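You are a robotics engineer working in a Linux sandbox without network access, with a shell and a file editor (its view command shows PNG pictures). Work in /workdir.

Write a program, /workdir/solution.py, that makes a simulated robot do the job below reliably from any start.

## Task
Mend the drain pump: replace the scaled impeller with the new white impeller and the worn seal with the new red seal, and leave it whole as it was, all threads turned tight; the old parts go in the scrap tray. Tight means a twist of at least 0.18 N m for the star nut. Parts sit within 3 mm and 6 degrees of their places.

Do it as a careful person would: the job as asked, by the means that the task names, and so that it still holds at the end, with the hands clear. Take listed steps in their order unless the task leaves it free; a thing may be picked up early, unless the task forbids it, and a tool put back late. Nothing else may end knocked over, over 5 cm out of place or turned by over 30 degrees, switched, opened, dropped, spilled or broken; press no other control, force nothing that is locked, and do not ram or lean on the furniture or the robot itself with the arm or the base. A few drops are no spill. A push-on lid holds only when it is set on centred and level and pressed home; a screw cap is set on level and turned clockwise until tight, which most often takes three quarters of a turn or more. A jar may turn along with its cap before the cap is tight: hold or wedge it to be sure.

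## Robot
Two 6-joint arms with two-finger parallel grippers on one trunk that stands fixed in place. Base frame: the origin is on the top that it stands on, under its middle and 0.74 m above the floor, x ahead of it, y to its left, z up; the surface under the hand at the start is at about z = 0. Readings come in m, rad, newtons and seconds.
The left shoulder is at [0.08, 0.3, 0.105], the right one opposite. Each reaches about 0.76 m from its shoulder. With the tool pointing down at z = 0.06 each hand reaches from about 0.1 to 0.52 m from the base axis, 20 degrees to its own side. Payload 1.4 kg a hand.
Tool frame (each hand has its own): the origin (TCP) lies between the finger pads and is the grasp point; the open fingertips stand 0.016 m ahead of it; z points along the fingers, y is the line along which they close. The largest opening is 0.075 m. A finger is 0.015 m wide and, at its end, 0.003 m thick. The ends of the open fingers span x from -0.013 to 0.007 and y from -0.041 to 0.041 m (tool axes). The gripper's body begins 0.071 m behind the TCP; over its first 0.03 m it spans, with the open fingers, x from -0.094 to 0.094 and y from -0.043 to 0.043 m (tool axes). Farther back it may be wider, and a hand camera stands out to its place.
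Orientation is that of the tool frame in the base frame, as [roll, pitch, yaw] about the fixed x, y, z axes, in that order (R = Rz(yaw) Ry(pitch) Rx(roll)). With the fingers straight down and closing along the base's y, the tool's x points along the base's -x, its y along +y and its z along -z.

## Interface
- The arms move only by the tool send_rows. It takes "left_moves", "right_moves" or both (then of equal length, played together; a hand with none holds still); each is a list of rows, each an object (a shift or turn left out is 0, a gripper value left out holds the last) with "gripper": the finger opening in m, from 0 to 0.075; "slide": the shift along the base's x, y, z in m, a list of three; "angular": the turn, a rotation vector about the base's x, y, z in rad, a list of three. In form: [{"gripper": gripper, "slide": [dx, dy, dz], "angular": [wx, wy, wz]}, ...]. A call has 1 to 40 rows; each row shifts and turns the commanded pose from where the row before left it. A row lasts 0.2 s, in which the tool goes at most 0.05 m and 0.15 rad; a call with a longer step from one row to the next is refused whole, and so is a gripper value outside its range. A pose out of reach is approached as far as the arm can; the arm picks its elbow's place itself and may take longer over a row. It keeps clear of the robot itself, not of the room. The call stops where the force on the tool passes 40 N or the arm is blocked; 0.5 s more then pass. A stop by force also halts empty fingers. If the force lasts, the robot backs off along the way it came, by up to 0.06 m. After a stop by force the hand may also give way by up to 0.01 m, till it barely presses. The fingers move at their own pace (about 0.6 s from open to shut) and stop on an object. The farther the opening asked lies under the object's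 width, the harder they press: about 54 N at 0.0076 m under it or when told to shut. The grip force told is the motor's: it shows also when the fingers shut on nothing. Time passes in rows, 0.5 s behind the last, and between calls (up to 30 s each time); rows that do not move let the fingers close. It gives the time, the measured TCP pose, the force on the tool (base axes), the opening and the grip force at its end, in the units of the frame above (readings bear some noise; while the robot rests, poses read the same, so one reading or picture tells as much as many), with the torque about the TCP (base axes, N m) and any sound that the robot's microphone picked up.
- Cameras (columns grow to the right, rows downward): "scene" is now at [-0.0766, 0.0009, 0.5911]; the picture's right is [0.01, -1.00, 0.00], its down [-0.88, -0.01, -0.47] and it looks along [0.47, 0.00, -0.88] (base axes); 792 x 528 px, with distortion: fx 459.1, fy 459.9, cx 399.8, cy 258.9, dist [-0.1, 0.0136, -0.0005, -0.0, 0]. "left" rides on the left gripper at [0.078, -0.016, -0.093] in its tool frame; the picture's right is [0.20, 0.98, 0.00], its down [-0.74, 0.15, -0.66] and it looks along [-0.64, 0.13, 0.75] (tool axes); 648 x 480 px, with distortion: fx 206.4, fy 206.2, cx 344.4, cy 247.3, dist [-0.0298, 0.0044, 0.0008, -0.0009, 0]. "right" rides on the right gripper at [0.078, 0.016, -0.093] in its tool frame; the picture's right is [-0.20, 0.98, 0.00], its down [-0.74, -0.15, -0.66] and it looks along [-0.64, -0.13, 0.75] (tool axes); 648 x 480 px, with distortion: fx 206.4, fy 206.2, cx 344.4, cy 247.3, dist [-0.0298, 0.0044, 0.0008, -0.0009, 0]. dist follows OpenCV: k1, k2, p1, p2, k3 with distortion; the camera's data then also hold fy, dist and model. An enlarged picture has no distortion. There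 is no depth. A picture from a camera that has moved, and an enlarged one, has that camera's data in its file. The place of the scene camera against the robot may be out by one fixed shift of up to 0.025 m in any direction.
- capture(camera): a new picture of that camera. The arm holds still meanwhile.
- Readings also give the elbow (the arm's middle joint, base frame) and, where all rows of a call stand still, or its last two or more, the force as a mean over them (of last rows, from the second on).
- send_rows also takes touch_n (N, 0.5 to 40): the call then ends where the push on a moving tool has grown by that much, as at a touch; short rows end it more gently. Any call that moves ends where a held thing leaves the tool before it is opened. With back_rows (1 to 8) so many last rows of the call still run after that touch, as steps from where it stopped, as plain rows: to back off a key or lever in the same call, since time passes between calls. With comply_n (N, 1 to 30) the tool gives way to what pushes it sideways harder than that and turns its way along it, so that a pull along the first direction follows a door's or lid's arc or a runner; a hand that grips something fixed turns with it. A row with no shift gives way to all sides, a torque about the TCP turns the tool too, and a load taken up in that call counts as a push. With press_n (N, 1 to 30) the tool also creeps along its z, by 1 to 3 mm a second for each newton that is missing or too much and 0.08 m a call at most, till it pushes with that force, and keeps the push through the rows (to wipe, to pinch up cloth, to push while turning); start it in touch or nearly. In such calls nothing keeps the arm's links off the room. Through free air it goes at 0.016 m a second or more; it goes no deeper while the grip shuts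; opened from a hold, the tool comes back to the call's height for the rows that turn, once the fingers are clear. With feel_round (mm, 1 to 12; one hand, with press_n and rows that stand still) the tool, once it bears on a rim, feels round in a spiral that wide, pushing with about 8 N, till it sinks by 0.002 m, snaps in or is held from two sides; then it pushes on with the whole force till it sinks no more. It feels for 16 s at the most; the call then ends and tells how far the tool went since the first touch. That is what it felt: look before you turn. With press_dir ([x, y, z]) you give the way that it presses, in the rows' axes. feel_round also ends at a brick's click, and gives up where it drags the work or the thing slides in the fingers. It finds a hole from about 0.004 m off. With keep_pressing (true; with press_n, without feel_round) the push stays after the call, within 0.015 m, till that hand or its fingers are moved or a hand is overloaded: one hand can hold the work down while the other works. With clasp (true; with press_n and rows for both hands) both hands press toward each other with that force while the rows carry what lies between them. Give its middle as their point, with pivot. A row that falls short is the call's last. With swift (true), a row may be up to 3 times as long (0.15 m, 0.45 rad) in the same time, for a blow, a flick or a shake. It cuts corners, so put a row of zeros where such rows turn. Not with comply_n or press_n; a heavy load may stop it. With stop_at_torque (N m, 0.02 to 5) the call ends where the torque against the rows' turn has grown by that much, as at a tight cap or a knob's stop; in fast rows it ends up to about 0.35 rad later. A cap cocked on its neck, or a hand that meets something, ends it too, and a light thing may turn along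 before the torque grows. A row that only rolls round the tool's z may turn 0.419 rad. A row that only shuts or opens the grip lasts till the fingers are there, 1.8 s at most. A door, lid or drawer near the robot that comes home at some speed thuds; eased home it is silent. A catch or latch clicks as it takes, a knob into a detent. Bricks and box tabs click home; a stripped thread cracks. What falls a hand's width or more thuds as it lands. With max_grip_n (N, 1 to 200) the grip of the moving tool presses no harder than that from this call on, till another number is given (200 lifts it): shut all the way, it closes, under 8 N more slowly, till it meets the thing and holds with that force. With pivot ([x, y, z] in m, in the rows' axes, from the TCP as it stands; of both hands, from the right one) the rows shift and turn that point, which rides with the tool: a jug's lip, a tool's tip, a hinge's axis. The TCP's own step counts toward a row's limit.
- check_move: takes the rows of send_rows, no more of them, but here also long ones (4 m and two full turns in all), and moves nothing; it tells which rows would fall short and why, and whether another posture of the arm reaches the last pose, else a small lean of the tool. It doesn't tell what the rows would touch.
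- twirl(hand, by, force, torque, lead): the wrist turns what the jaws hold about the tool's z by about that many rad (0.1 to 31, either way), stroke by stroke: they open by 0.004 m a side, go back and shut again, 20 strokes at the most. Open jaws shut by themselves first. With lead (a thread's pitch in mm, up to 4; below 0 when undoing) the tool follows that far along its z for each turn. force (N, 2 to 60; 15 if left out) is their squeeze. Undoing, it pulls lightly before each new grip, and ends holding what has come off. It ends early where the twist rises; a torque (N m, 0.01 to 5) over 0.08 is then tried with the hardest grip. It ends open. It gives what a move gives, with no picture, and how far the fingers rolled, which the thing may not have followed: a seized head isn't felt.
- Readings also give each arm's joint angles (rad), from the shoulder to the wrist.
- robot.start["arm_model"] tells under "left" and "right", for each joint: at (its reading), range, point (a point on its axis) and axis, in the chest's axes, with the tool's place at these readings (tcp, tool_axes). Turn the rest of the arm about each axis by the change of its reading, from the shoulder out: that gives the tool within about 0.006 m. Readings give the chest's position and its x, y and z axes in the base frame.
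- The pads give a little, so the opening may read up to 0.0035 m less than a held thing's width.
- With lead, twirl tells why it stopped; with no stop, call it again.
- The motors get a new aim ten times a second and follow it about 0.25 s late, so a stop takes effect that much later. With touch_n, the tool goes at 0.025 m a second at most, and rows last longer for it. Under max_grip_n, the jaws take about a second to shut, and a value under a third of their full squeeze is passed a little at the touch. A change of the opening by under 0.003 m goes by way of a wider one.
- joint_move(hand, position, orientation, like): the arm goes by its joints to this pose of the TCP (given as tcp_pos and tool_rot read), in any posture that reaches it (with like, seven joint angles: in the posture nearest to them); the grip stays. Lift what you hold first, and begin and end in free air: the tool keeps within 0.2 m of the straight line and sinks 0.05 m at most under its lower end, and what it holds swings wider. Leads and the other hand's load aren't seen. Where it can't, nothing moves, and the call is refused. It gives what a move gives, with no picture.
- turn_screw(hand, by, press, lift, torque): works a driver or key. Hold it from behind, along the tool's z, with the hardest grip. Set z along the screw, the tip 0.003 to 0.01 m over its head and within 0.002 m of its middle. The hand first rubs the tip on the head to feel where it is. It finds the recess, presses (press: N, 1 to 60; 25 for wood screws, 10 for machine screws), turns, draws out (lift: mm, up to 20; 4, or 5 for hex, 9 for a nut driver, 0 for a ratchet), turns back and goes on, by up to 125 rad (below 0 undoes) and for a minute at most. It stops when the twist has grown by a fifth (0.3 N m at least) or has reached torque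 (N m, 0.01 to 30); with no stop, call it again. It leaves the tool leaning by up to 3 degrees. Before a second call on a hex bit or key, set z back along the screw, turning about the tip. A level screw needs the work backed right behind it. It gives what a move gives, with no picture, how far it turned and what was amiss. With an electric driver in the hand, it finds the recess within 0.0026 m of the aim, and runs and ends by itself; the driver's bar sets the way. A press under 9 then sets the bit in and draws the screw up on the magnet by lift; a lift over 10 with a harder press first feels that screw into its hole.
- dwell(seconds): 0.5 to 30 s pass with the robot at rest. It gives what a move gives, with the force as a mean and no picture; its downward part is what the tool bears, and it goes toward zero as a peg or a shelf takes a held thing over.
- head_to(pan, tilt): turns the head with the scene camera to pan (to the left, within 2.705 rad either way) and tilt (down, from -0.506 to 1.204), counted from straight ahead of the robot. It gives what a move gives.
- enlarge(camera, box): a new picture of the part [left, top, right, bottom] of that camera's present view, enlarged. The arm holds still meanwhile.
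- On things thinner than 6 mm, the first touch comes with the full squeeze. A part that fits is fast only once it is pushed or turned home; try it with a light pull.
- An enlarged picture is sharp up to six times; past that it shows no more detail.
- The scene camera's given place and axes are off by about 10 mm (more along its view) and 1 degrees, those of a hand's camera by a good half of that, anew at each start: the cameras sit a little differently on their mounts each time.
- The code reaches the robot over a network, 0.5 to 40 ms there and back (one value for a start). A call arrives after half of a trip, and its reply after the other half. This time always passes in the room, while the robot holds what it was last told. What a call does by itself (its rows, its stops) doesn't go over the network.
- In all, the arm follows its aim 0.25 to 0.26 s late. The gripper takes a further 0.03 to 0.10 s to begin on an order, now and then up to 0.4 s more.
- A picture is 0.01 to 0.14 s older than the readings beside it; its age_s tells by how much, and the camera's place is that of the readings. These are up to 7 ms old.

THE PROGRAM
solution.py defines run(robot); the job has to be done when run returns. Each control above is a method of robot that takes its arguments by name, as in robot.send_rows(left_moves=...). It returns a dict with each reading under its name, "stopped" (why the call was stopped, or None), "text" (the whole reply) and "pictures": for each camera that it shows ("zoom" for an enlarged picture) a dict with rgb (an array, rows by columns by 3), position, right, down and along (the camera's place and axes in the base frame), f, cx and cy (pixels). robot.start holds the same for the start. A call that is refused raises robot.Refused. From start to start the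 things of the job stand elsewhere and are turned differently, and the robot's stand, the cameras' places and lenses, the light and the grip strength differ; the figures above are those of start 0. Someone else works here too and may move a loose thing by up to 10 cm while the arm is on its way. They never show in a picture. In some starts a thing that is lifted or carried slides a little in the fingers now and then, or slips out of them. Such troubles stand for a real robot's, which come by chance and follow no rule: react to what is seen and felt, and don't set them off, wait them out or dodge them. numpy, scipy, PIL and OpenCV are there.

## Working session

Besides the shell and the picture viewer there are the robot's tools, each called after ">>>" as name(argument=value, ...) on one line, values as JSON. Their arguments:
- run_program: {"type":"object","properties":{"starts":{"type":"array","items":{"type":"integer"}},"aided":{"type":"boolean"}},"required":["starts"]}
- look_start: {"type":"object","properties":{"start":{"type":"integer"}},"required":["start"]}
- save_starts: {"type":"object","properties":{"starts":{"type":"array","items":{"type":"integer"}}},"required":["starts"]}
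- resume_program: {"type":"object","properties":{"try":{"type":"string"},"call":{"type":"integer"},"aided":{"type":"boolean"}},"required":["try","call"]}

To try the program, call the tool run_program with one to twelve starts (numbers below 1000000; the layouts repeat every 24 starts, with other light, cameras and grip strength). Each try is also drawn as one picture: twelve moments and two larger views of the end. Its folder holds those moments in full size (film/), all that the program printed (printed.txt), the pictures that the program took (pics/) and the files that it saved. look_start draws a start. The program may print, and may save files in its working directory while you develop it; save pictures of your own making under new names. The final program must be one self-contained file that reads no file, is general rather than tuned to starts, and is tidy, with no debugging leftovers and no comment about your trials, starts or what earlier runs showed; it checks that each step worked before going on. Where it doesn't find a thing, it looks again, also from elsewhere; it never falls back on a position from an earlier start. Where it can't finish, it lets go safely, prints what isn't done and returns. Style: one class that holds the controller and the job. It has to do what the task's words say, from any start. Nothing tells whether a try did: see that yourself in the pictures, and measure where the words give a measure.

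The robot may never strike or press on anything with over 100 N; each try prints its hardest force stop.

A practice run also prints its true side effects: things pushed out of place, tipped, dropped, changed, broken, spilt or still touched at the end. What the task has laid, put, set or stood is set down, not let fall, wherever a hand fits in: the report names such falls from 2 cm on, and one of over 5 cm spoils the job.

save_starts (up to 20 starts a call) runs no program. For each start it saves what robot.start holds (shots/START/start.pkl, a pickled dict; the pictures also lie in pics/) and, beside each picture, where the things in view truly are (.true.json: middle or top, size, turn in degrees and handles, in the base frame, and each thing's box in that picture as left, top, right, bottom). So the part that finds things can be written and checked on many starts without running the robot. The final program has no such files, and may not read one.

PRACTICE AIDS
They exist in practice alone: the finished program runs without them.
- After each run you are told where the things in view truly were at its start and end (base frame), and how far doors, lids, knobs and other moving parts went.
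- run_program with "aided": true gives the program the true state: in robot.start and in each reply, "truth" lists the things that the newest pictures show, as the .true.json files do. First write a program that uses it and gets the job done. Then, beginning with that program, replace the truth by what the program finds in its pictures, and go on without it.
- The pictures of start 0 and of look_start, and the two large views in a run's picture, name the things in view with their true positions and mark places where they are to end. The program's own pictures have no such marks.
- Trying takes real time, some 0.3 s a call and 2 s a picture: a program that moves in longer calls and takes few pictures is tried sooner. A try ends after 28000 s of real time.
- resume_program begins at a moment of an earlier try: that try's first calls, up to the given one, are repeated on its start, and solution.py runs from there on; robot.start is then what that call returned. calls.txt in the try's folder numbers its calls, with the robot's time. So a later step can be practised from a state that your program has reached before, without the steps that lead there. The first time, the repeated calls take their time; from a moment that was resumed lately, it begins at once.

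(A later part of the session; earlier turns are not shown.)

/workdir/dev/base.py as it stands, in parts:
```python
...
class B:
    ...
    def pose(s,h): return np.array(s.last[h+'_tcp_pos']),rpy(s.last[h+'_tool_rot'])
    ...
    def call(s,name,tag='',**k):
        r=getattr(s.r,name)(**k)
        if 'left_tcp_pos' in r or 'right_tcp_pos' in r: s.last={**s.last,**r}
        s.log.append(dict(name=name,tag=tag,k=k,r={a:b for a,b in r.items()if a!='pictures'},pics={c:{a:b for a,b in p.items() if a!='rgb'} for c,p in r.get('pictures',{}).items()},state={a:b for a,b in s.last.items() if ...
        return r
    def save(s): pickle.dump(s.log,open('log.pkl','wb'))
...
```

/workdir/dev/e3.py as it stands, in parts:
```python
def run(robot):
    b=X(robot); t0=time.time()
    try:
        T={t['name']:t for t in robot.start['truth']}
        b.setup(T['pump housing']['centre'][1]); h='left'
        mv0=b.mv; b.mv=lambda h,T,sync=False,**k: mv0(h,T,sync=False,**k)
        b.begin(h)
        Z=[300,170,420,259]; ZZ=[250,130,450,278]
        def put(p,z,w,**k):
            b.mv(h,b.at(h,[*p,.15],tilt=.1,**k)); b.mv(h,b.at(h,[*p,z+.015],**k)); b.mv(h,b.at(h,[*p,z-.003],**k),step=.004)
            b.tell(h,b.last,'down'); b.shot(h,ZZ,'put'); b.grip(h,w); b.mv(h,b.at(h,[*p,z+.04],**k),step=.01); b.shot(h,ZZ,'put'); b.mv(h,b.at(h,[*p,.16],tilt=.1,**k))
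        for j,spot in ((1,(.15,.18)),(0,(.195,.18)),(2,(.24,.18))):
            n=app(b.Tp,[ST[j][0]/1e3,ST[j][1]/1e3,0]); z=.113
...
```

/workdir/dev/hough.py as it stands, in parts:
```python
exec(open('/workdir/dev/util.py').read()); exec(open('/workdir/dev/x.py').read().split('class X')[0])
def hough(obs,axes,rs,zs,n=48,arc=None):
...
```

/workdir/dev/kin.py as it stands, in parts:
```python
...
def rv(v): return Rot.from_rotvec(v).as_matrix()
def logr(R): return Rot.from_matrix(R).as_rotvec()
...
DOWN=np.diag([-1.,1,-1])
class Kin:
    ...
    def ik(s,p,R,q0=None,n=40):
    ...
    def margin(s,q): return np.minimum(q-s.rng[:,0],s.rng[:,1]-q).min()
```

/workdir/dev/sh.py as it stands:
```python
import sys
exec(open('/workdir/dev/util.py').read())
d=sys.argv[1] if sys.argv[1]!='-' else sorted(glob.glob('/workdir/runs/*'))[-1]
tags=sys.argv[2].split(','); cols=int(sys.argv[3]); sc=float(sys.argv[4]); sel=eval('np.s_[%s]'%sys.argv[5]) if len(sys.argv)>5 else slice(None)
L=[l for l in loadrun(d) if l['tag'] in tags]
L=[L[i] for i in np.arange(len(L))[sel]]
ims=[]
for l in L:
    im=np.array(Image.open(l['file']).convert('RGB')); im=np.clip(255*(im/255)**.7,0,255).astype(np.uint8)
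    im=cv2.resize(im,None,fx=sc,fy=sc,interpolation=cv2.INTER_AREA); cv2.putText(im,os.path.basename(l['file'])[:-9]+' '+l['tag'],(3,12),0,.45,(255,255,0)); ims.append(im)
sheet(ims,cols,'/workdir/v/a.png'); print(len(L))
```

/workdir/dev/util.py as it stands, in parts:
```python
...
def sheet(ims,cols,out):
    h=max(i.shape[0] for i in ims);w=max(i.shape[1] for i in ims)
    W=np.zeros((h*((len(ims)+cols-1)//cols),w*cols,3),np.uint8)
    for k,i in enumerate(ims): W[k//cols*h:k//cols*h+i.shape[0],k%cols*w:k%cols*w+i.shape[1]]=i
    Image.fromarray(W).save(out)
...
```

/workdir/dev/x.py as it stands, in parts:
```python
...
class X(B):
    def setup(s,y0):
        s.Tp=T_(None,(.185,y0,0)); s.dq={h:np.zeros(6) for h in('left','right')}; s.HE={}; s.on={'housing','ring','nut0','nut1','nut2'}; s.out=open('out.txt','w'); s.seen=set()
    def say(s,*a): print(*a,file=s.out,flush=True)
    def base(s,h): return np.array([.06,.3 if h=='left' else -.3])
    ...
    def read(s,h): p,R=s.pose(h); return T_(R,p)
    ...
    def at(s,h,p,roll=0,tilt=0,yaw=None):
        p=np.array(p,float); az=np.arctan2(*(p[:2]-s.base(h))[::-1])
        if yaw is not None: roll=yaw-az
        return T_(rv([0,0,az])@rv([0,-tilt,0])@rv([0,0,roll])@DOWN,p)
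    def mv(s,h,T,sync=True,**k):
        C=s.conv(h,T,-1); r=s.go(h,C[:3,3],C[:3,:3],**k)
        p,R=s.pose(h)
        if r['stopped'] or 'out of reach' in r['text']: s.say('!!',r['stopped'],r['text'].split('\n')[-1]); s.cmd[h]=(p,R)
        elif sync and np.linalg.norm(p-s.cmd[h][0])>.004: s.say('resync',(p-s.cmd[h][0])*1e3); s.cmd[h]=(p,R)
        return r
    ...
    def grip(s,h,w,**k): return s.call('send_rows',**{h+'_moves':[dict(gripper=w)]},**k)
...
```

View /workdir/v/a.png

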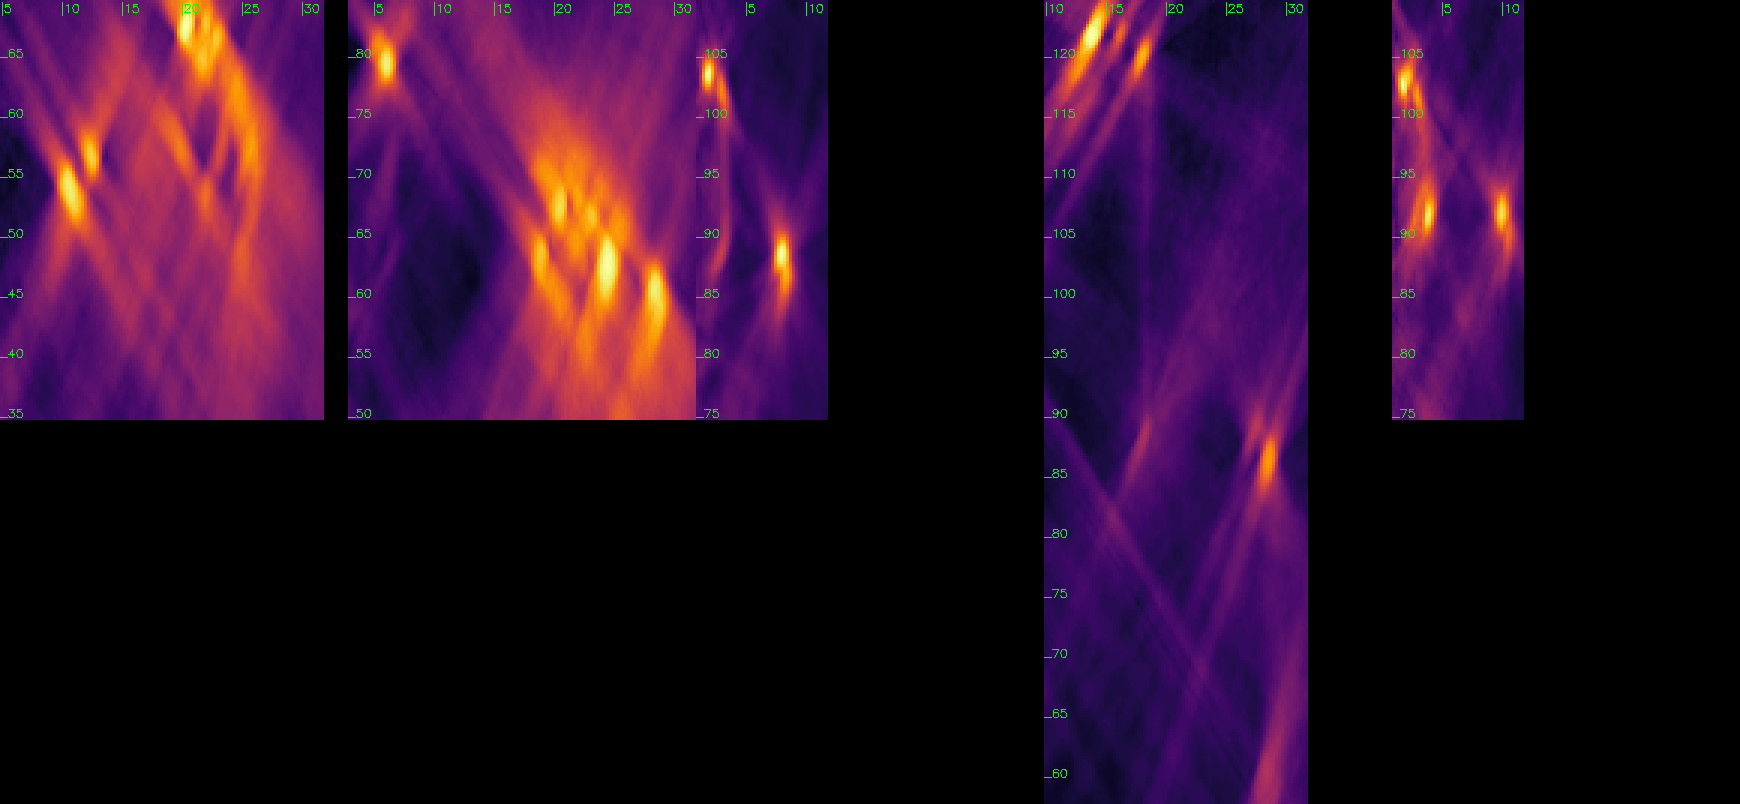

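```bash
cd /workdir; python3 dev/sh.py runs/008_start0 heldnut,put,heldring,heldhousing 4 0.62 "[0,1,2,3,9,11,14,15,16,19,20,22]"; cp v/a.png v/b.png; python3 dev/sh.py runs/009_start0 put,heldseal,heldimp 4 0.62 "[0,4,5,6,7,13,14,15]"; tail -3 runs/009_start0/calls.txt | cut -c1-200; grep -n "turn0\|turn5" runs/008_start0/out.txt | cut -c1-250
```

```text
12
8
367 493.9 s send_rows
368 493.9 s enlarge
369 494.9 s send_rows
6:turn0 t17.2 None | [] tcp [-29.7  49.9 112.9] F [1.1, -2.2, -0.6] M [0.14, 0.08, -0.07] w25.0 21.1
7:turn5 t54.5 None | [] tcp [-30.3  49.2 116.8] F [0.5, -2.4, 0.5] M [0.01, 0.07, -0.06] w25.4 26.5
15:turn0 t111.8 None | [] tcp [ 55.8  -2.6 113.5] F [-2.0, 0.0, -1.2] M [-0.01, -0.19, -0.04] w25.4 26.6
16:turn5 t148.3 None | [] tcp [ 56.2  -2.1 117.6] F [1.1, -3.2, 1.5] M [0.22, 0.2, -0.04] w25.4 20.8
22:turn0 t208.3 None | [] tcp [-30.1 -51.  116.1] F [-0.2, -1.0, 1.4] M [-0.03, -0.18, -0.04] w25.0 20.6
23:turn5 t245.8 None | [] tcp [-30.7 -51.2 117.8] F [-1.5, 2.1, 0.0] M [-0.19, -0.16, -0.04] w25.0 20.8
```

View /workdir/v/b.png

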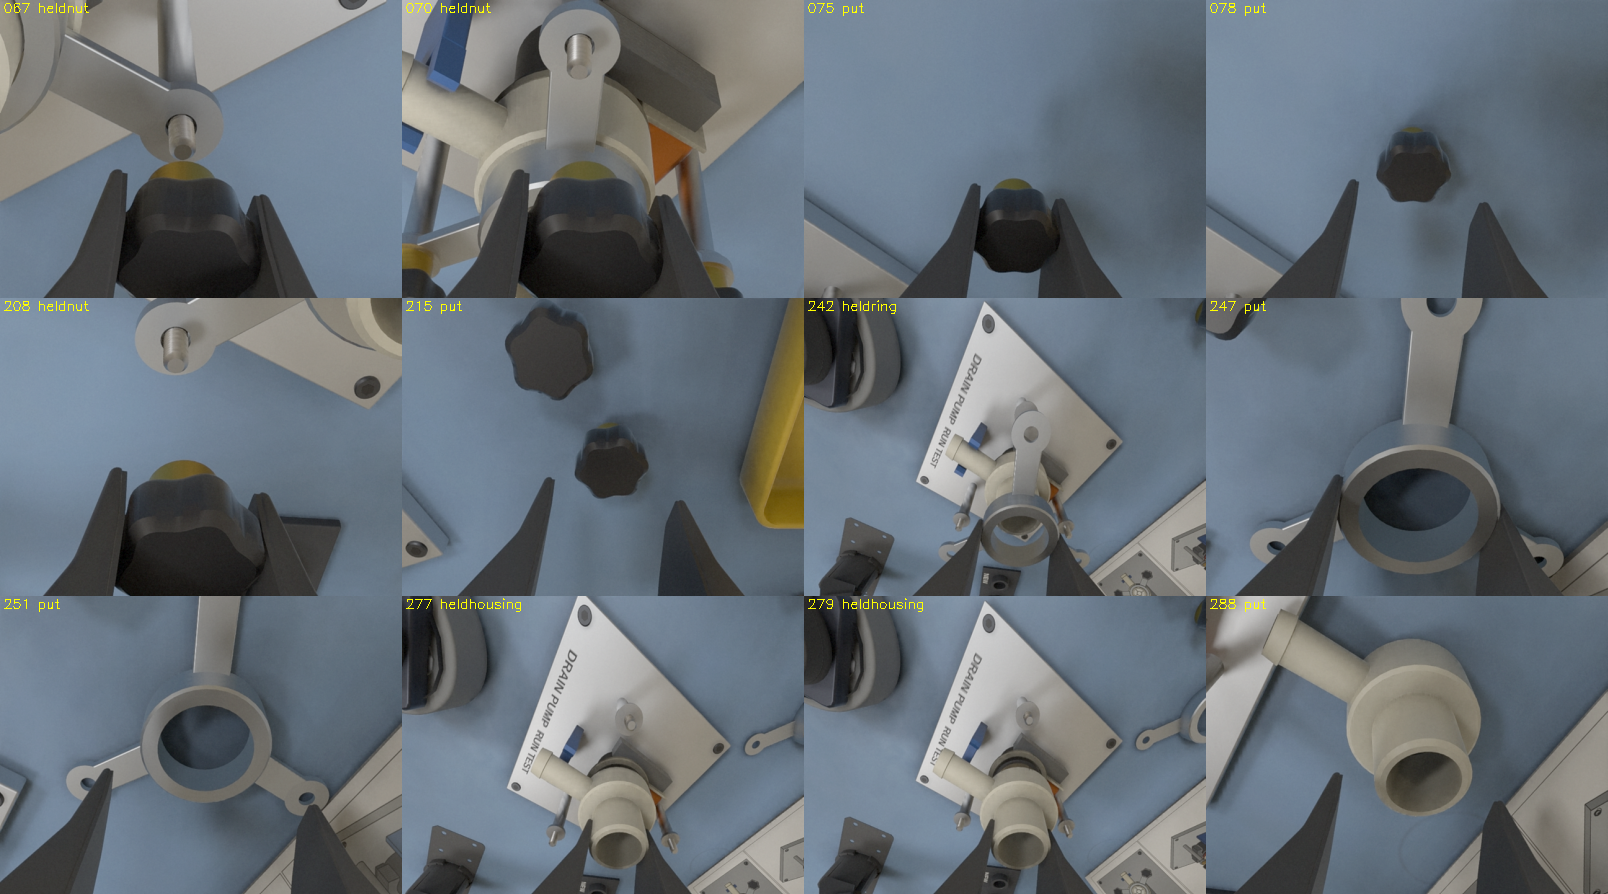

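View /workdir/v/a.png

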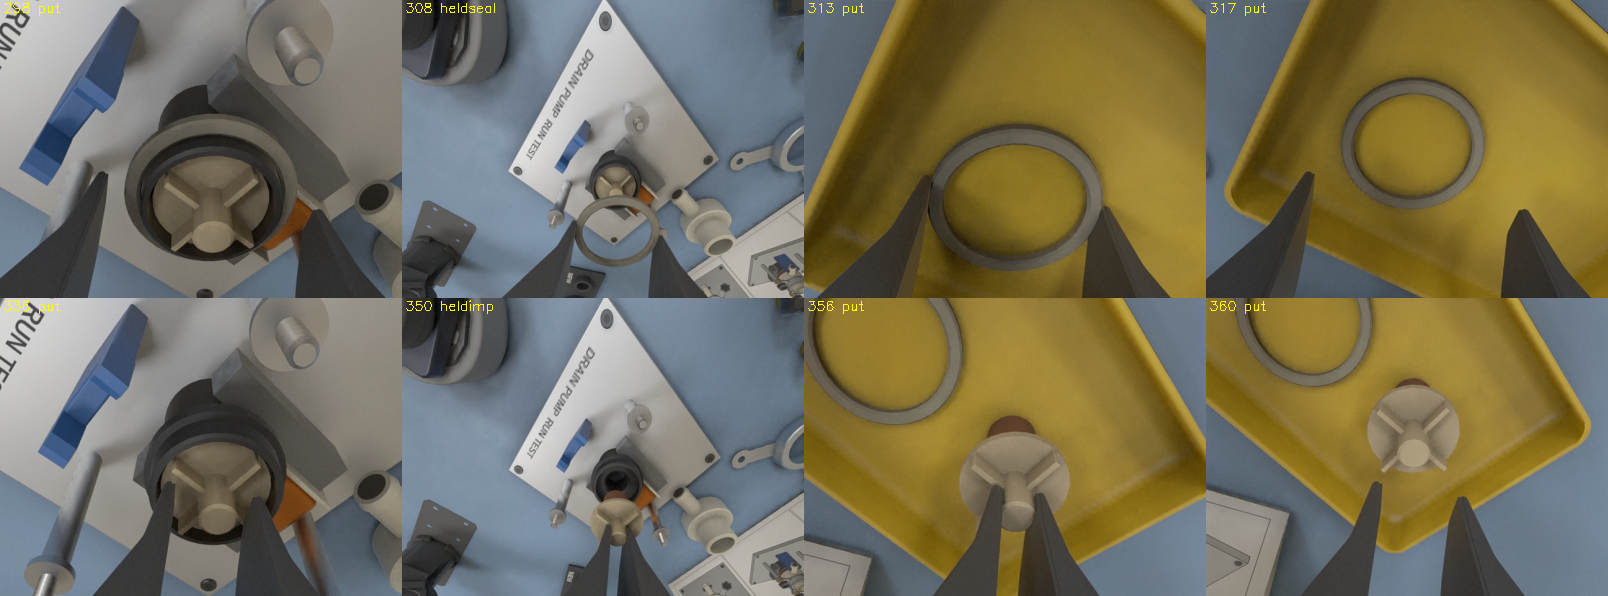

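```bash
cd /workdir; cat > /tmp/lay.py <<'E'
exec(open('/workdir/dev/util.py').read())
st=pickle.load(open('shots/0/start.pkl','rb')); k=Kin(st,'left'); np.set_printoptions(precision=3)
print(k.at,k.rng.T,k.pt,k.ax,k.p0,sep='\n')
ims=[]
for s in range(24):
    T={}
    for f in glob.glob('shots/%d/pics/*.true.json'%s):
        for t in json.load(open(f))['things']: T[t['name']]=t
    im=np.full((190,390,3),255,np.uint8); P=lambda x,y:(int(195-y*300),int(165-x*300))
    def rect(t,c,col):
        a=np.radians(t['yaw']); R=rv([0,0,a])[:2,:2]; q=[np.array(c[:2])+R@(np.array(t['size'][:2])*[i,j]/2) for i,j in((1,1),(1,-1),(-1,-1),(-1,1))]
        cv2.polylines(im,[np.array([P(*p) for p in q])],True,col,1,cv2.LINE_AA)
    for n,col in(('scrap tray',(200,170,0)),('spares block',(0,0,0)),('bench meter',(100,100,100)),('pump leaflet',(0,150,0))):
        if n in T: rect(T[n],T[n]['centre'],col)
    y=T['pump housing']['centre'][1]; rect(dict(yaw=0,size=[.17,.17]),[.18,y],(0,0,255))
    o='%2d y%5.2f'%(s,y)
    for n,col,r in(('white impeller',(255,0,255),6),('red seal',(255,0,0),8),('scrap tray',(200,170,0),1)):
        if n in T:
            c=T[n]['centre']; cv2.circle(im,P(*c[:2]),r,col,2); o+=' | %s (%.2f,%5.2f) L%.2f R%.2f'%(n[:5],c[0],c[1],np.hypot(c[0]-.06,c[1]-.3),np.hypot(c[0]-.06,c[1]+.3))
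    print(o,set(T)-{'white impeller','red seal','pump housing','clamp ring','star nut','worn seal','scrap','scrap tray','spares block','bench meter','second bench meter range knob','pump leaflet'} or '')
    cv2.circle(im,P(0,0),16,(0,0,0),-1); [cv2.circle(im,P(.06,y),12,(0,0,0),-1) for y in(.3,-.3)]; cv2.putText(im,str(s),(3,180),0,.6,(0,0,0)); im[:,0]=0;im[0]=0
    ims.append(im)
sheet(ims,4,'v/a.png')
E
python3 /tmp/lay.py
```

```text
[0.007 0.08  1.731 1.343 1.566 0.009]
[[-2.583 -1.536  0.035 -1.536  0.035 -2.059]
 [ 3.019  2.059  3.054  1.536  3.107  2.059]]
[[0.06  0.3   0.064]
 [0.08  0.3   0.105]
 [0.101 0.3   0.368]
 [0.353 0.298 0.368]
 [0.392 0.298 0.293]
 [0.352 0.298 0.259]]
[[ 0.     0.    -1.   ]
 [ 0.007  1.     0.   ]
 [ 0.007  1.     0.   ]
 [ 0.007  1.     0.   ]
 [ 1.    -0.007 -0.013]
 [ 0.013  0.005  1.   ]]
[0.306 0.297 0.128]
 0 y 0.00 | white (0.25,-0.38) L0.71 R0.21 | red s (0.32,-0.26) L0.61 R0.26 | scrap (0.26, 0.33) L0.20 R0.66 
 1 y-0.15 | white (0.28,-0.33) L0.67 R0.22 | red s (0.19,-0.50) L0.81 R0.24 | scrap (0.24, 0.10) L0.26 R0.44 
 2 y 0.15 | white (0.10,-0.12) L0.42 R0.18 | red s (0.29,-0.08) L0.44 R0.32 | scrap (0.23, 0.48) L0.25 R0.80 {'notebook'}
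 3 y 0.15 | white (0.31, 0.27) L0.25 R0.62 | red s (0.30,-0.08) L0.45 R0.33 | scrap (0.13, 0.50) L0.21 R0.80 {'notebook'}
 4 y-0.15 | white (0.29,-0.17) L0.52 R0.26 | red s (0.13,-0.52) L0.82 R0.23 | scrap (0.23, 0.17) L0.22 R0.50 
 5 y 0.05 | white (0.39,-0.25) L0.64 R0.34 | red s (0.16,-0.17) L0.48 R0.16 | scrap (0.26, 0.36) L0.21 R0.69 {'notebook'}
 6 y-0.05 | white (0.21,-0.19) L0.52 R0.19 | red s (0.26,-0.42) L0.75 R0.24 | scrap (0.29, 0.24) L0.24 R0.59 
 7 y 0.15 | white (0.18,-0.19) L0.50 R0.17 | red s (0.11,-0.08) L0.38 R0.23 | scrap (0.22, 0.38) L0.17 R0.69 {'notebook'}
 8 y-0.15 | white (0.23,-0.35) L0.67 R0.18 | red s (0.15,-0.53) L0.83 R0.25 | scrap (0.16, 0.10) L0.22 R0.42 
 9 y 0.15 | white (0.31, 0.28) L0.25 R0.63 | red s (0.17,-0.15) L0.46 R0.19 | scrap (0.20, 0.50) L0.25 R0.81 {'notebook'}
10 y 0.05 | white (0.08,-0.07) L0.38 R0.23 | red s (0.31,-0.29) L0.65 R0.25 | scrap (0.21, 0.38) L0.17 R0.69 {'notebook'}
11 y 0.05 | white (0.06,-0.14) L0.44 R0.16 | red s (0.24,-0.22) L0.55 R0.20 | scrap (0.26, 0.25) L0.21 R0.59 {'notebook'}
12 y 0.15 | white (0.23,-0.26) L0.58 R0.18 | red s (0.19,-0.09) L0.41 R0.25 | scrap (0.18, 0.48) L0.22 R0.79 {'notebook'}
13 y-0.05 | white (0.20,-0.23) L0.55 R0.16 | red s (0.27,-0.39) L0.72 R0.23 | scrap (0.22, 0.20) L0.19 R0.52 
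14 y 0.15 | white (0.17,-0.01) L0.33 R0.31 | red s (0.27,-0.21) L0.55 R0.22 | scrap (0.17, 0.49) L0.23 R0.80 {'notebook'}
15 y-0.15 | white (0.29,-0.03) L0.40 R0.36 | red s (0.26,-0.52) L0.85 R0.30 | scrap (0.26, 0.14) L0.26 R0.48 
16 y 0.05 | white (0.34,-0.19) L0.56 R0.30 | red s (0.17,-0.23) L0.54 R0.14 | scrap (0.28, 0.34) L0.22 R0.68 {'notebook'}
17 y-0.05 | white (0.28,-0.17) L0.52 R0.26 | red s (0.23,-0.31) L0.63 R0.17 | scrap (0.22, 0.20) L0.19 R0.52 
18 y 0.15 | white (0.23,-0.15) L0.48 R0.23 | red s (0.12,-0.09) L0.39 R0.22 | scrap (0.15, 0.49) L0.21 R0.79 {'notebook'}
19 y 0.10 | white (0.31,-0.10) L0.47 R0.33 | red s (0.12,-0.16) L0.46 R0.15 | scrap (0.23, 0.35) L0.18 R0.67 {'notebook'}
20 y 0.15 | white (0.28, 0.15) L0.26 R0.50 | red s (0.17,-0.18) L0.49 R0.16 | scrap (0.14, 0.50) L0.21 R0.80 {'notebook'}
21 y 0.15 | white (0.20,-0.01) L0.34 R0.32 | red s (0.14,-0.17) L0.47 R0.16 | scrap (0.22, 0.38) L0.18 R0.70 {'notebook'}
22 y-0.15 | white (0.00,-0.15) L0.45 R0.16 | red s (0.12,-0.50) L0.80 R0.21 | scrap (0.23, 0.08) L0.27 R0.42 
23 y-0.15 | white (0.09,-0.47) L0.77 R0.17 | red s (0.24,-0.42) L0.74 R0.22 | scrap (0.25, 0.06) L0.30 R0.41 
```

View /workdir/v/a.png

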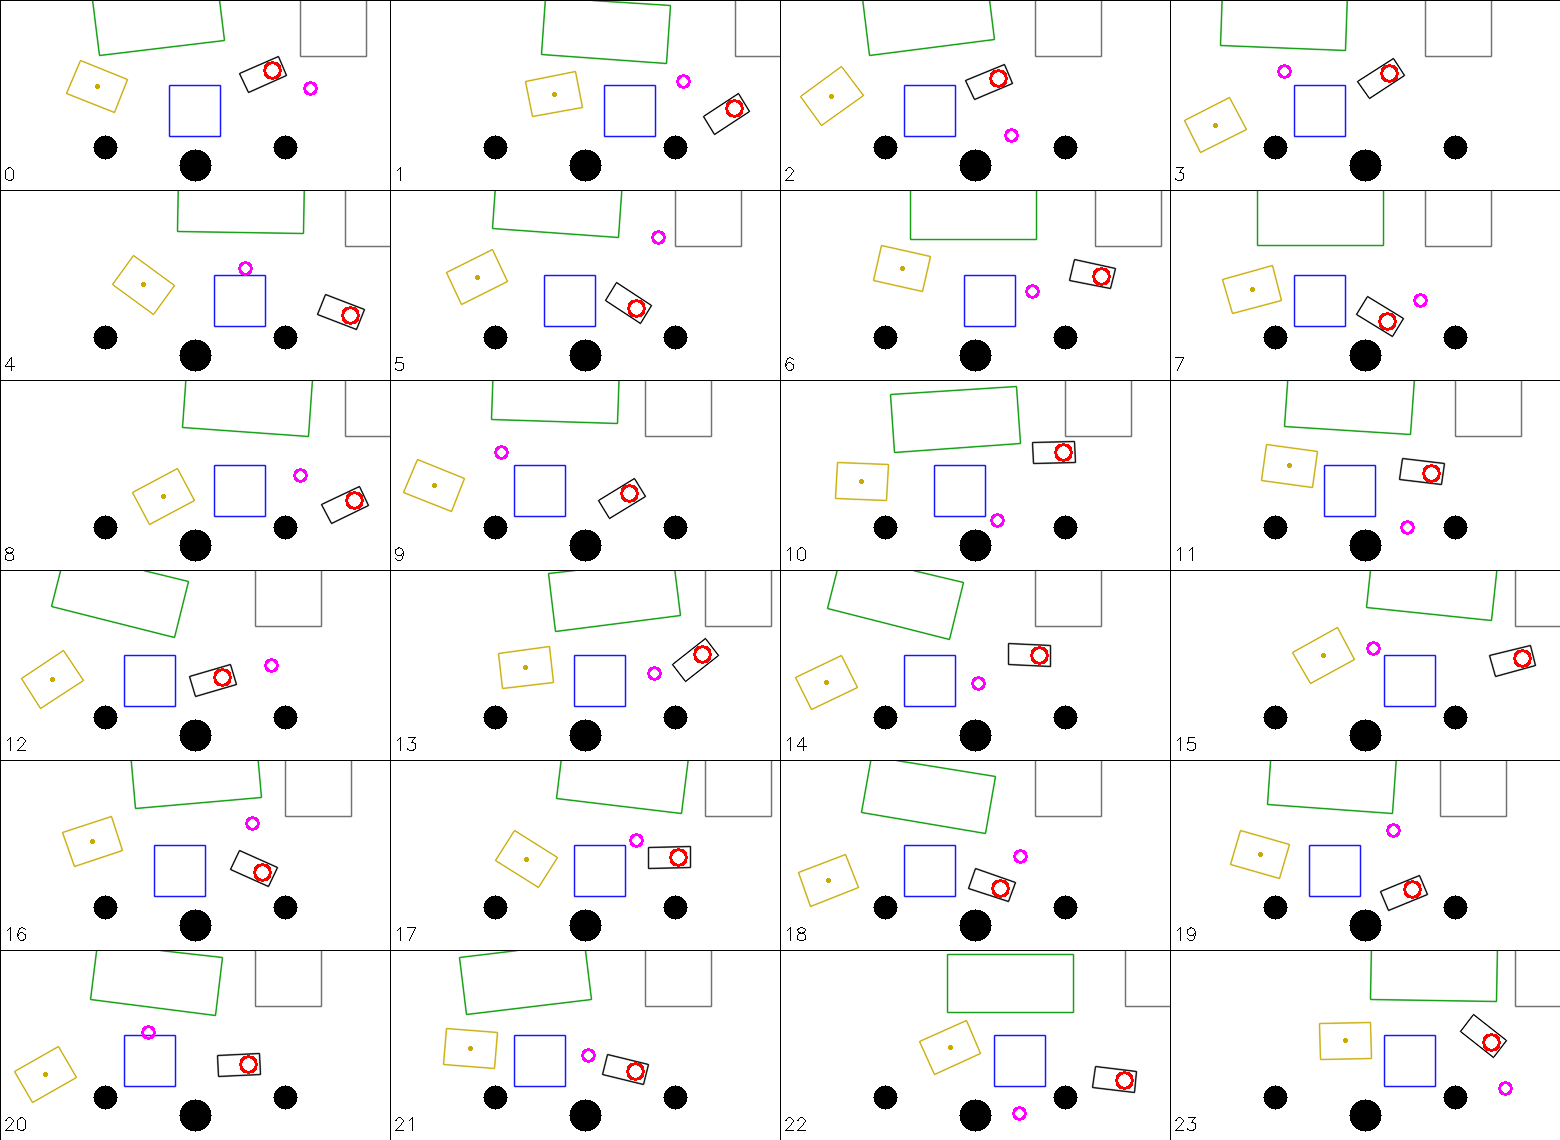

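```bash
cd /workdir; cat > /tmp/reach.py <<'E'
exec(open('/workdir/dev/util.py').read())
st=pickle.load(open('shots/0/start.pkl','rb')); k=Kin(st,'left')
for tilt in (0,.1,.2,.3,.4,.5):
    o='tilt %.1f'%tilt
    for z in (.03,.07,.11,.15,.18,.21):
        ok=[]; q=None
        for r in np.arange(.08,.66,.01):
            q,e=k.ik(np.array([.06+r,.3,z]),rv([0,-tilt,0])@DOWN,q)
            if e<1e-4 and k.margin(q)>.04: ok.append(r)
        o+=' | z%.2f %s'%(z,'%.2f-%.2f'%(ok[0],ok[-1]) if ok else '---------')
    print(o)
E
python3 /tmp/reach.py; ls runs/009_start0/film runs/008_start0/film; python3 -c "
from PIL import Image
import glob
f=sorted(glob.glob('/workdir/runs/009_start0/film/*'))
ims=[Image.open(x).convert('RGB') for x in f]; print([i.size for i in ims])
w,h=ims[0].size
W=Image.new('RGB',(2*w,2*h))
for k,i in enumerate((3,6,8,10)): W.paste(ims[i],(k%2*w,k//2*h))
W.save('/workdir/v/a.png')"
```

```text
tilt 0.0 | z0.03 0.08-0.45 | z0.07 0.08-0.43 | z0.11 0.08-0.39 | z0.15 0.13-0.32 | z0.18 --------- | z0.21 ---------
tilt 0.1 | z0.03 0.08-0.48 | z0.07 0.08-0.46 | z0.11 0.08-0.43 | z0.15 0.11-0.38 | z0.18 0.17-0.32 | z0.21 ---------
tilt 0.2 | z0.03 0.08-0.51 | z0.07 0.08-0.49 | z0.11 0.08-0.47 | z0.15 0.09-0.43 | z0.18 0.13-0.39 | z0.21 0.22-0.30
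tilt 0.3 | z0.03 0.08-0.53 | z0.07 0.08-0.52 | z0.11 0.08-0.50 | z0.15 0.08-0.47 | z0.18 0.11-0.44 | z0.21 0.16-0.39
tilt 0.4 | z0.03 0.08-0.56 | z0.07 0.08-0.54 | z0.11 0.08-0.52 | z0.15 0.08-0.50 | z0.18 0.10-0.48 | z0.21 0.13-0.44
tilt 0.5 | z0.03 0.08-0.58 | z0.07 0.08-0.57 | z0.11 0.08-0.55 | z0.15 0.08-0.53 | z0.18 0.08-0.51 | z0.21 0.11-0.48
runs/008_start0/film:
00_0s.png
01_30s.png
02_47s.png
03_77s.png
04_94s.png
05_119s.png
06_141s.png
07_177s.png
08_212s.png
09_264s.png
10_310s.png
11_383s.png

runs/009_start0/film:
00_0s.png
01_30s.png
02_55s.png
03_82s.png
04_106s.png
05_134s.png
06_168s.png
07_212s.png
08_264s.png
09_327s.png
10_407s.png
11_495s.png
[(640, 400), (640, 400), (640, 400), (640, 400), (640, 400), (640, 400), (640, 400), (640, 400), (640, 400), (640, 400), (640, 400), (640, 400)]
```

View /workdir/v/a.png

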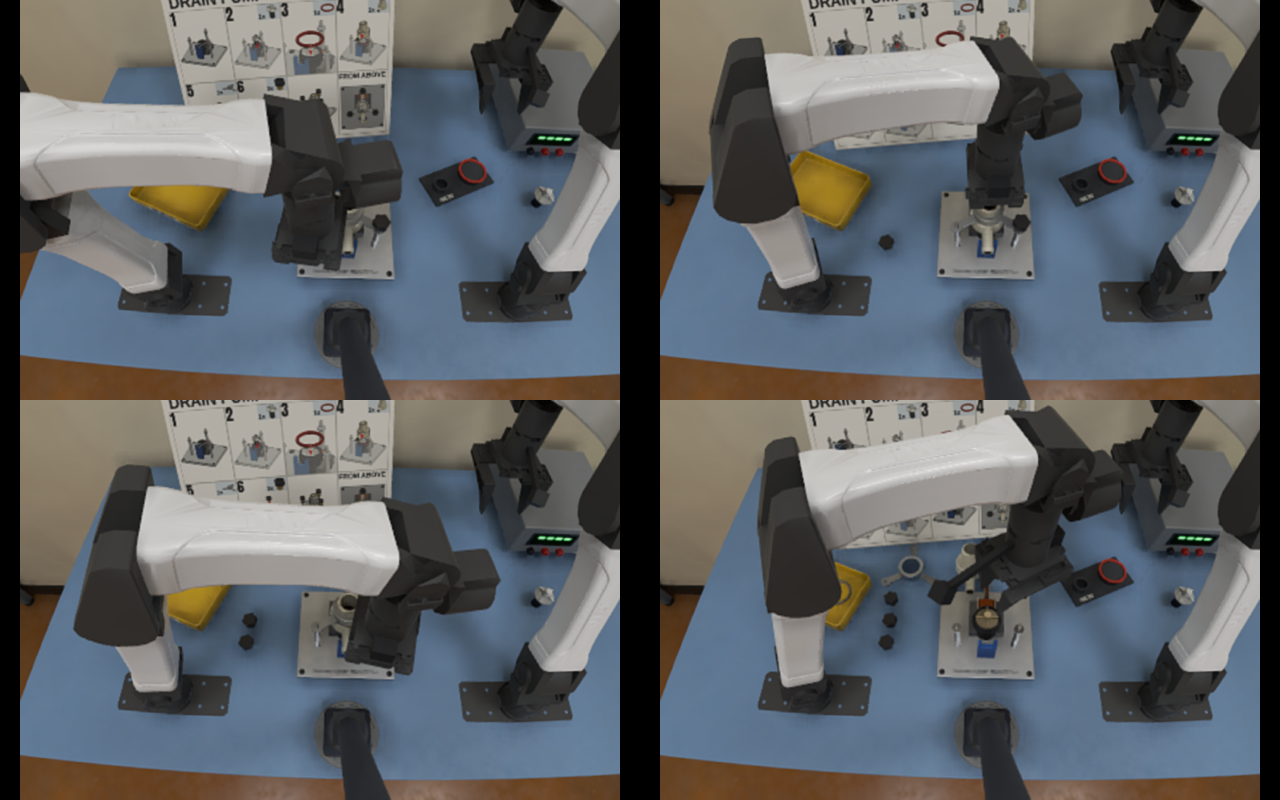

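```bash
cd /workdir; cat > dev/e5.py <<'E'
def run(robot):
    b=X(robot); b.setup(0)
    try:
        sc=lambda tag,box=[0,0,792,528]: b.call('enlarge',tag=tag,camera='scene',box=box)
        sc('s0')
        def pol(h,az,r,z,tilt,roll=0):
            az*=1 if h=='left' else -1
            return b.at(h,[*(b.base(h)+r*np.array([np.cos(az),np.sin(az)])),z],roll,tilt)
        for h in('left','right'):
            p0,R0=b.pose(h); b.mv(h,b.at(h,[p0[0]-.03,p0[1],.17],tilt=.25)); b.mv(h,pol(h,0,.2,.19,.3))
        sc('s1')
        for h in('left','right'):
            for a in(.6,1.2,1.8): b.mv(h,pol(h,a,.2,.19,.3))
        sc('s2')
        h='left'
        for a in(1.2,.6,0,-.5): b.mv(h,pol(h,a,.2,.19,.3))
        def chk(T,t):
            p0,R0=b.cmd[h]
            r=b.call('check_move',left_moves=[dict(slide=(T[:3,3]-p0).tolist(),angular=logr(T[:3,:3]@R0.T).tolist())])
            b.say(t,{k:v for k,v in r.items() if k!='pictures'})
        for r in(.1,.12,.14,.16,.18):
            for roll in(0,1.,-1.,2.):
                for z,tilt in((.03,0),(.03,.3),(.113,0)):
                    chk(pol(h,-.8,r,z,tilt,roll),'r%.2f roll%.1f z%.2f tilt%.1f'%(r,roll,z,tilt))
        for p in((.08,.07),(.06,.07),(0,.1),(0,.15),(.1,.0)):
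            for roll in(0,1.5,-1.5): chk(b.at(h,[*p,.065],roll,0),'mast %s roll%.1f'%(p,roll))
        if abs(robot.start['left_tcp_pos'][0]-.3064)<.001:
            b.mv(h,pol(h,-.9,.36,.25,.8)); b.mv(h,pol(h,-1.0,.42,.27,1.3))
            for roll in(0,.8,1.57,-.8,-1.57):
                b.mv(h,pol(h,-1.0,.42,.27,1.3,roll)); sc('grip',[150,60,600,360])
            b.grip(h,.01)
            for roll in(-1.57,0,1.57):
                b.mv(h,pol(h,-1.0,.42,.27,1.3,roll)); sc('grip',[150,60,600,360])
    finally: b.save()
E
cat dev/kin.py dev/vis.py dev/base.py dev/x.py dev/e5.py > solution.py
```

```text
(no output)
```

>>> run_program(starts=[0,20,23,10], aided=true)

```text
start 0: the program ran to its end; ended at 45 s after 111 calls; force stops 0; side effects: none; picture: runs/010_start0/film.png
truly, at the start (base frame, m): white impeller middle [0.254, -0.384, 0.027], turned 33.0 degrees; red seal middle [0.315, -0.257, 0.021], turned -66.0 degrees; pump housing middle [0.167, 0.0, 0.091], turned -90.0 degrees; clamp ring middle [0.2, 0.0, 0.097], turned -90.0 degrees; star nut middle [0.243, 0.0, 0.105], turned -90.0 degrees; star nut middle [0.156, 0.05, 0.105], turned -90.0 degrees; star nut middle [0.156, -0.05, 0.105], turned -90.0 degrees; worn seal middle [0.185, 0.0, 0.058], turned -90.0 degrees; scrap top [0.262, 0.326, 0.004], turned -112.0 degrees; scrap tray middle [0.262, 0.326, 0.015], turned -112.0 degrees; spares block middle [0.302, -0.228, 0.011], turned -66.0 degrees; bench meter middle [0.49, -0.46, 0.045], turned -90.0 degrees; second bench meter range knob middle [0.363, -0.521, 0.05], turned to 0.0 degrees (shut 0.0, open 180.0); pump leaflet middle [0.486, 0.123, 0.133], turned -83.0 degrees
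truly, at the end (base frame, m): white impeller middle [0.254, -0.384, 0.027], turned 33.0 degrees; red seal middle [0.315, -0.257, 0.021], turned -66.0 degrees; pump housing middle [0.167, 0.0, 0.091], turned -90.0 degrees; clamp ring middle [0.2, 0.0, 0.097], turned -90.0 degrees; star nut middle [0.243, 0.0, 0.105], turned -90.0 degrees; star nut middle [0.156, 0.05, 0.105], turned -90.0 degrees; star nut middle [0.156, -0.05, 0.105], turned -90.0 degrees; scaled impeller middle [0.185, 0.0, 0.053], turned -90.0 degrees; worn seal middle [0.185, 0.0, 0.058], turned -90.0 degrees; scrap top [0.262, 0.326, 0.004], turned -112.0 degrees; spares block middle [0.302, -0.228, 0.011], turned -66.0 degrees; pump leaflet middle [0.486, 0.123, 0.133], turned -83.0 degrees; second bench meter range knob middle [0.363, -0.521, 0.05], turned to 0.0 degrees (shut 0.0, open 180.0)
truly, parts that move: second bench meter range knob turns from 0 (shut) to 180 (open) degrees: 0 at the start, 0 to 0 on the way, 0 at the end

start 20: the program ran to its end; ended at 21 s after 92 calls; force stops 0; side effects: none; picture: runs/010_start20/film.png
truly, at the start (base frame, m): white impeller middle [0.276, 0.155, 0.027], turned -97.0 degrees; red seal middle [0.168, -0.179, 0.021], turned -87.0 degrees; pump housing middle [0.167, 0.15, 0.091], turned -90.0 degrees; clamp ring middle [0.2, 0.15, 0.097], turned -90.0 degrees; star nut middle [0.243, 0.15, 0.105], turned -90.0 degrees; star nut middle [0.156, 0.2, 0.105], turned -90.0 degrees; star nut middle [0.156, 0.1, 0.105], turned -90.0 degrees; scrap top [0.135, 0.499, 0.004], turned -60.0 degrees; second bench meter range knob middle [0.363, -0.371, 0.05], turned to 0.0 degrees (shut 0.0, open 180.0); bench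 meter middle [0.49, -0.31, 0.045], turned -90.0 degrees; pump leaflet middle [0.454, 0.129, 0.133], turned -97.0 degrees; spares block middle [0.166, -0.147, 0.011], turned -87.0 degrees; scrap tray middle [0.135, 0.499, 0.015], turned -60.0 degrees; notebook middle [0.505, -0.594, 0.007], turned -95.0 degrees
truly, at the end (base frame, m): white impeller middle [0.276, 0.155, 0.027], turned -97.0 degrees; red seal middle [0.168, -0.179, 0.021], turned -87.0 degrees; pump housing middle [0.167, 0.15, 0.091], turned -90.0 degrees; clamp ring middle [0.2, 0.15, 0.097], turned -90.0 degrees; star nut middle [0.243, 0.15, 0.105], turned -90.0 degrees; star nut middle [0.156, 0.2, 0.105], turned -90.0 degrees; star nut middle [0.156, 0.1, 0.105], turned -90.0 degrees; worn seal middle [0.185, 0.15, 0.058], turned -90.0 degrees; scrap top [0.135, 0.499, 0.004], turned -60.0 degrees; pump leaflet middle [0.454, 0.129, 0.133], turned -97.0 degrees; door lock middle [0.135, -0.745, 0.01], turned -82.0 degrees; scrap tray middle [0.135, 0.499, 0.015], turned -60.0 degrees; second bench meter range knob middle [0.363, -0.371, 0.05], turned to 0.0 degrees (shut 0.0, open 180.0); spares block middle [0.166, -0.147, 0.011], turned -87.0 degrees; brown mailer left inner wall middle [0.097, -0.86, 0.002], turned to 0.0 degrees (shut 90.0, open 0.0)
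truly, parts that move: second bench meter range knob turns from 0 (shut) to 180 (open) degrees: 0 at the start, 0 to 0 on the way, 0 at the end; brown mailer left inner wall turns from 90 (shut) to 0 (open) degrees: 0 at the start, 0 to 0 on the way, 0 at the end

start 23: the program ran to its end; ended at 22 s after 92 calls; force stops 0; side effects: none; picture: runs/010_start23/film.png
truly, at the start (base frame, m): white impeller middle [0.09, -0.469, 0.027], turned 122.0 degrees; red seal middle [0.243, -0.421, 0.021], turned -128.0 degrees; pump housing middle [0.167, -0.15, 0.091], turned -90.0 degrees; clamp ring middle [0.2, -0.15, 0.097], turned -90.0 degrees; star nut middle [0.243, -0.15, 0.105], turned -90.0 degrees; star nut middle [0.156, -0.1, 0.105], turned -90.0 degrees; star nut middle [0.156, -0.2, 0.105], turned -90.0 degrees; scrap top [0.247, 0.064, 0.004], turned -89.0 degrees; spares block middle [0.263, -0.396, 0.011], turned -128.0 degrees; pump leaflet middle [0.479, -0.229, 0.133], turned -91.0 degrees; scrap tray middle [0.247, 0.064, 0.015], turned -89.0 degrees; bench meter middle [0.49, -0.61, 0.045], turned -90.0 degrees; second bench meter range knob middle [0.363, -0.671, 0.05], turned to 0.0 degrees (shut 0.0, open 180.0)
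truly, at the end (base frame, m): white impeller middle [0.09, -0.469, 0.027], turned 122.0 degrees; red seal middle [0.243, -0.421, 0.021], turned -128.0 degrees; pump housing middle [0.167, -0.15, 0.091], turned -90.0 degrees; clamp ring middle [0.2, -0.15, 0.097], turned -90.0 degrees; star nut middle [0.243, -0.15, 0.105], turned -90.0 degrees; star nut middle [0.156, -0.1, 0.105], turned -90.0 degrees; star nut middle [0.156, -0.2, 0.105], turned -90.0 degrees; scrap top [0.247, 0.064, 0.004], turned -89.0 degrees; scrap tray middle [0.247, 0.064, 0.015], turned -89.0 degrees; spares block middle [0.263, -0.396, 0.011], turned -128.0 degrees; second bench meter range knob middle [0.363, -0.671, 0.05], turned to 0.0 degrees (shut 0.0, open 180.0)
truly, parts that move: second bench meter range knob turns from 0 (shut) to 180 (open) degrees: 0 at the start, 0 to 0 on the way, 0 at the end

start 10: the program ran to its end; ended at 44 s after 111 calls; force stops 0; side effects: none; picture: runs/010_start10/film.png
truly, at the start (base frame, m): white impeller middle [0.081, -0.075, 0.027], turned -155.0 degrees; red seal middle [0.31, -0.295, 0.021], turned -89.0 degrees; pump housing middle [0.167, 0.05, 0.091], turned -90.0 degrees; clamp ring middle [0.2, 0.05, 0.097], turned -90.0 degrees; star nut middle [0.243, 0.05, 0.105], turned -90.0 degrees; star nut middle [0.156, 0.1, 0.105], turned -90.0 degrees; star nut middle [0.156, 0.0, 0.105], turned -90.0 degrees; worn seal middle [0.185, 0.05, 0.058], turned -90.0 degrees; scrap top [0.212, 0.377, 0.004], turned -93.0 degrees; spares block middle [0.309, -0.263, 0.011], turned -89.0 degrees; bench meter middle [0.49, -0.41, 0.045], turned -90.0 degrees; scrap tray middle [0.212, 0.377, 0.015],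 turned -93.0 degrees; second bench meter range knob middle [0.363, -0.471, 0.05], turned to 0.0 degrees (shut 0.0, open 180.0); pump leaflet middle [0.419, 0.065, 0.133], turned -86.0 degrees; notebook middle [0.505, -0.694, 0.007], turned -95.0 degrees
truly, at the end (base frame, m): white impeller middle [0.081, -0.075, 0.027], turned -155.0 degrees; red seal middle [0.31, -0.295, 0.021], turned -89.0 degrees; pump housing middle [0.167, 0.05, 0.091], turned -90.0 degrees; clamp ring middle [0.2, 0.05, 0.097], turned -90.0 degrees; star nut middle [0.243, 0.05, 0.105], turned -90.0 degrees; star nut middle [0.156, 0.1, 0.105], turned -90.0 degrees; star nut middle [0.156, 0.0, 0.105], turned -90.0 degrees; scaled impeller middle [0.185, 0.05, 0.053], turned -90.0 degrees; worn seal middle [0.185, 0.05, 0.058], turned -90.0 degrees; scrap top [0.212, 0.377, 0.004], turned -93.0 degrees; pump leaflet middle [0.419, 0.065, 0.133], turned -86.0 degrees; spares block middle [0.309, -0.263, 0.011], turned -89.0 degrees; second bench meter range knob middle [0.363, -0.471, 0.05], turned to 0.0 degrees (shut 0.0, open 180.0); door lock middle [0.135, -0.845, 0.01], turned -82.0 degrees
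truly, parts that move: second bench meter range knob turns from 0 (shut) to 180 (open) degrees: 0 at the start, 0 to 0 on the way, 0 at the end
```

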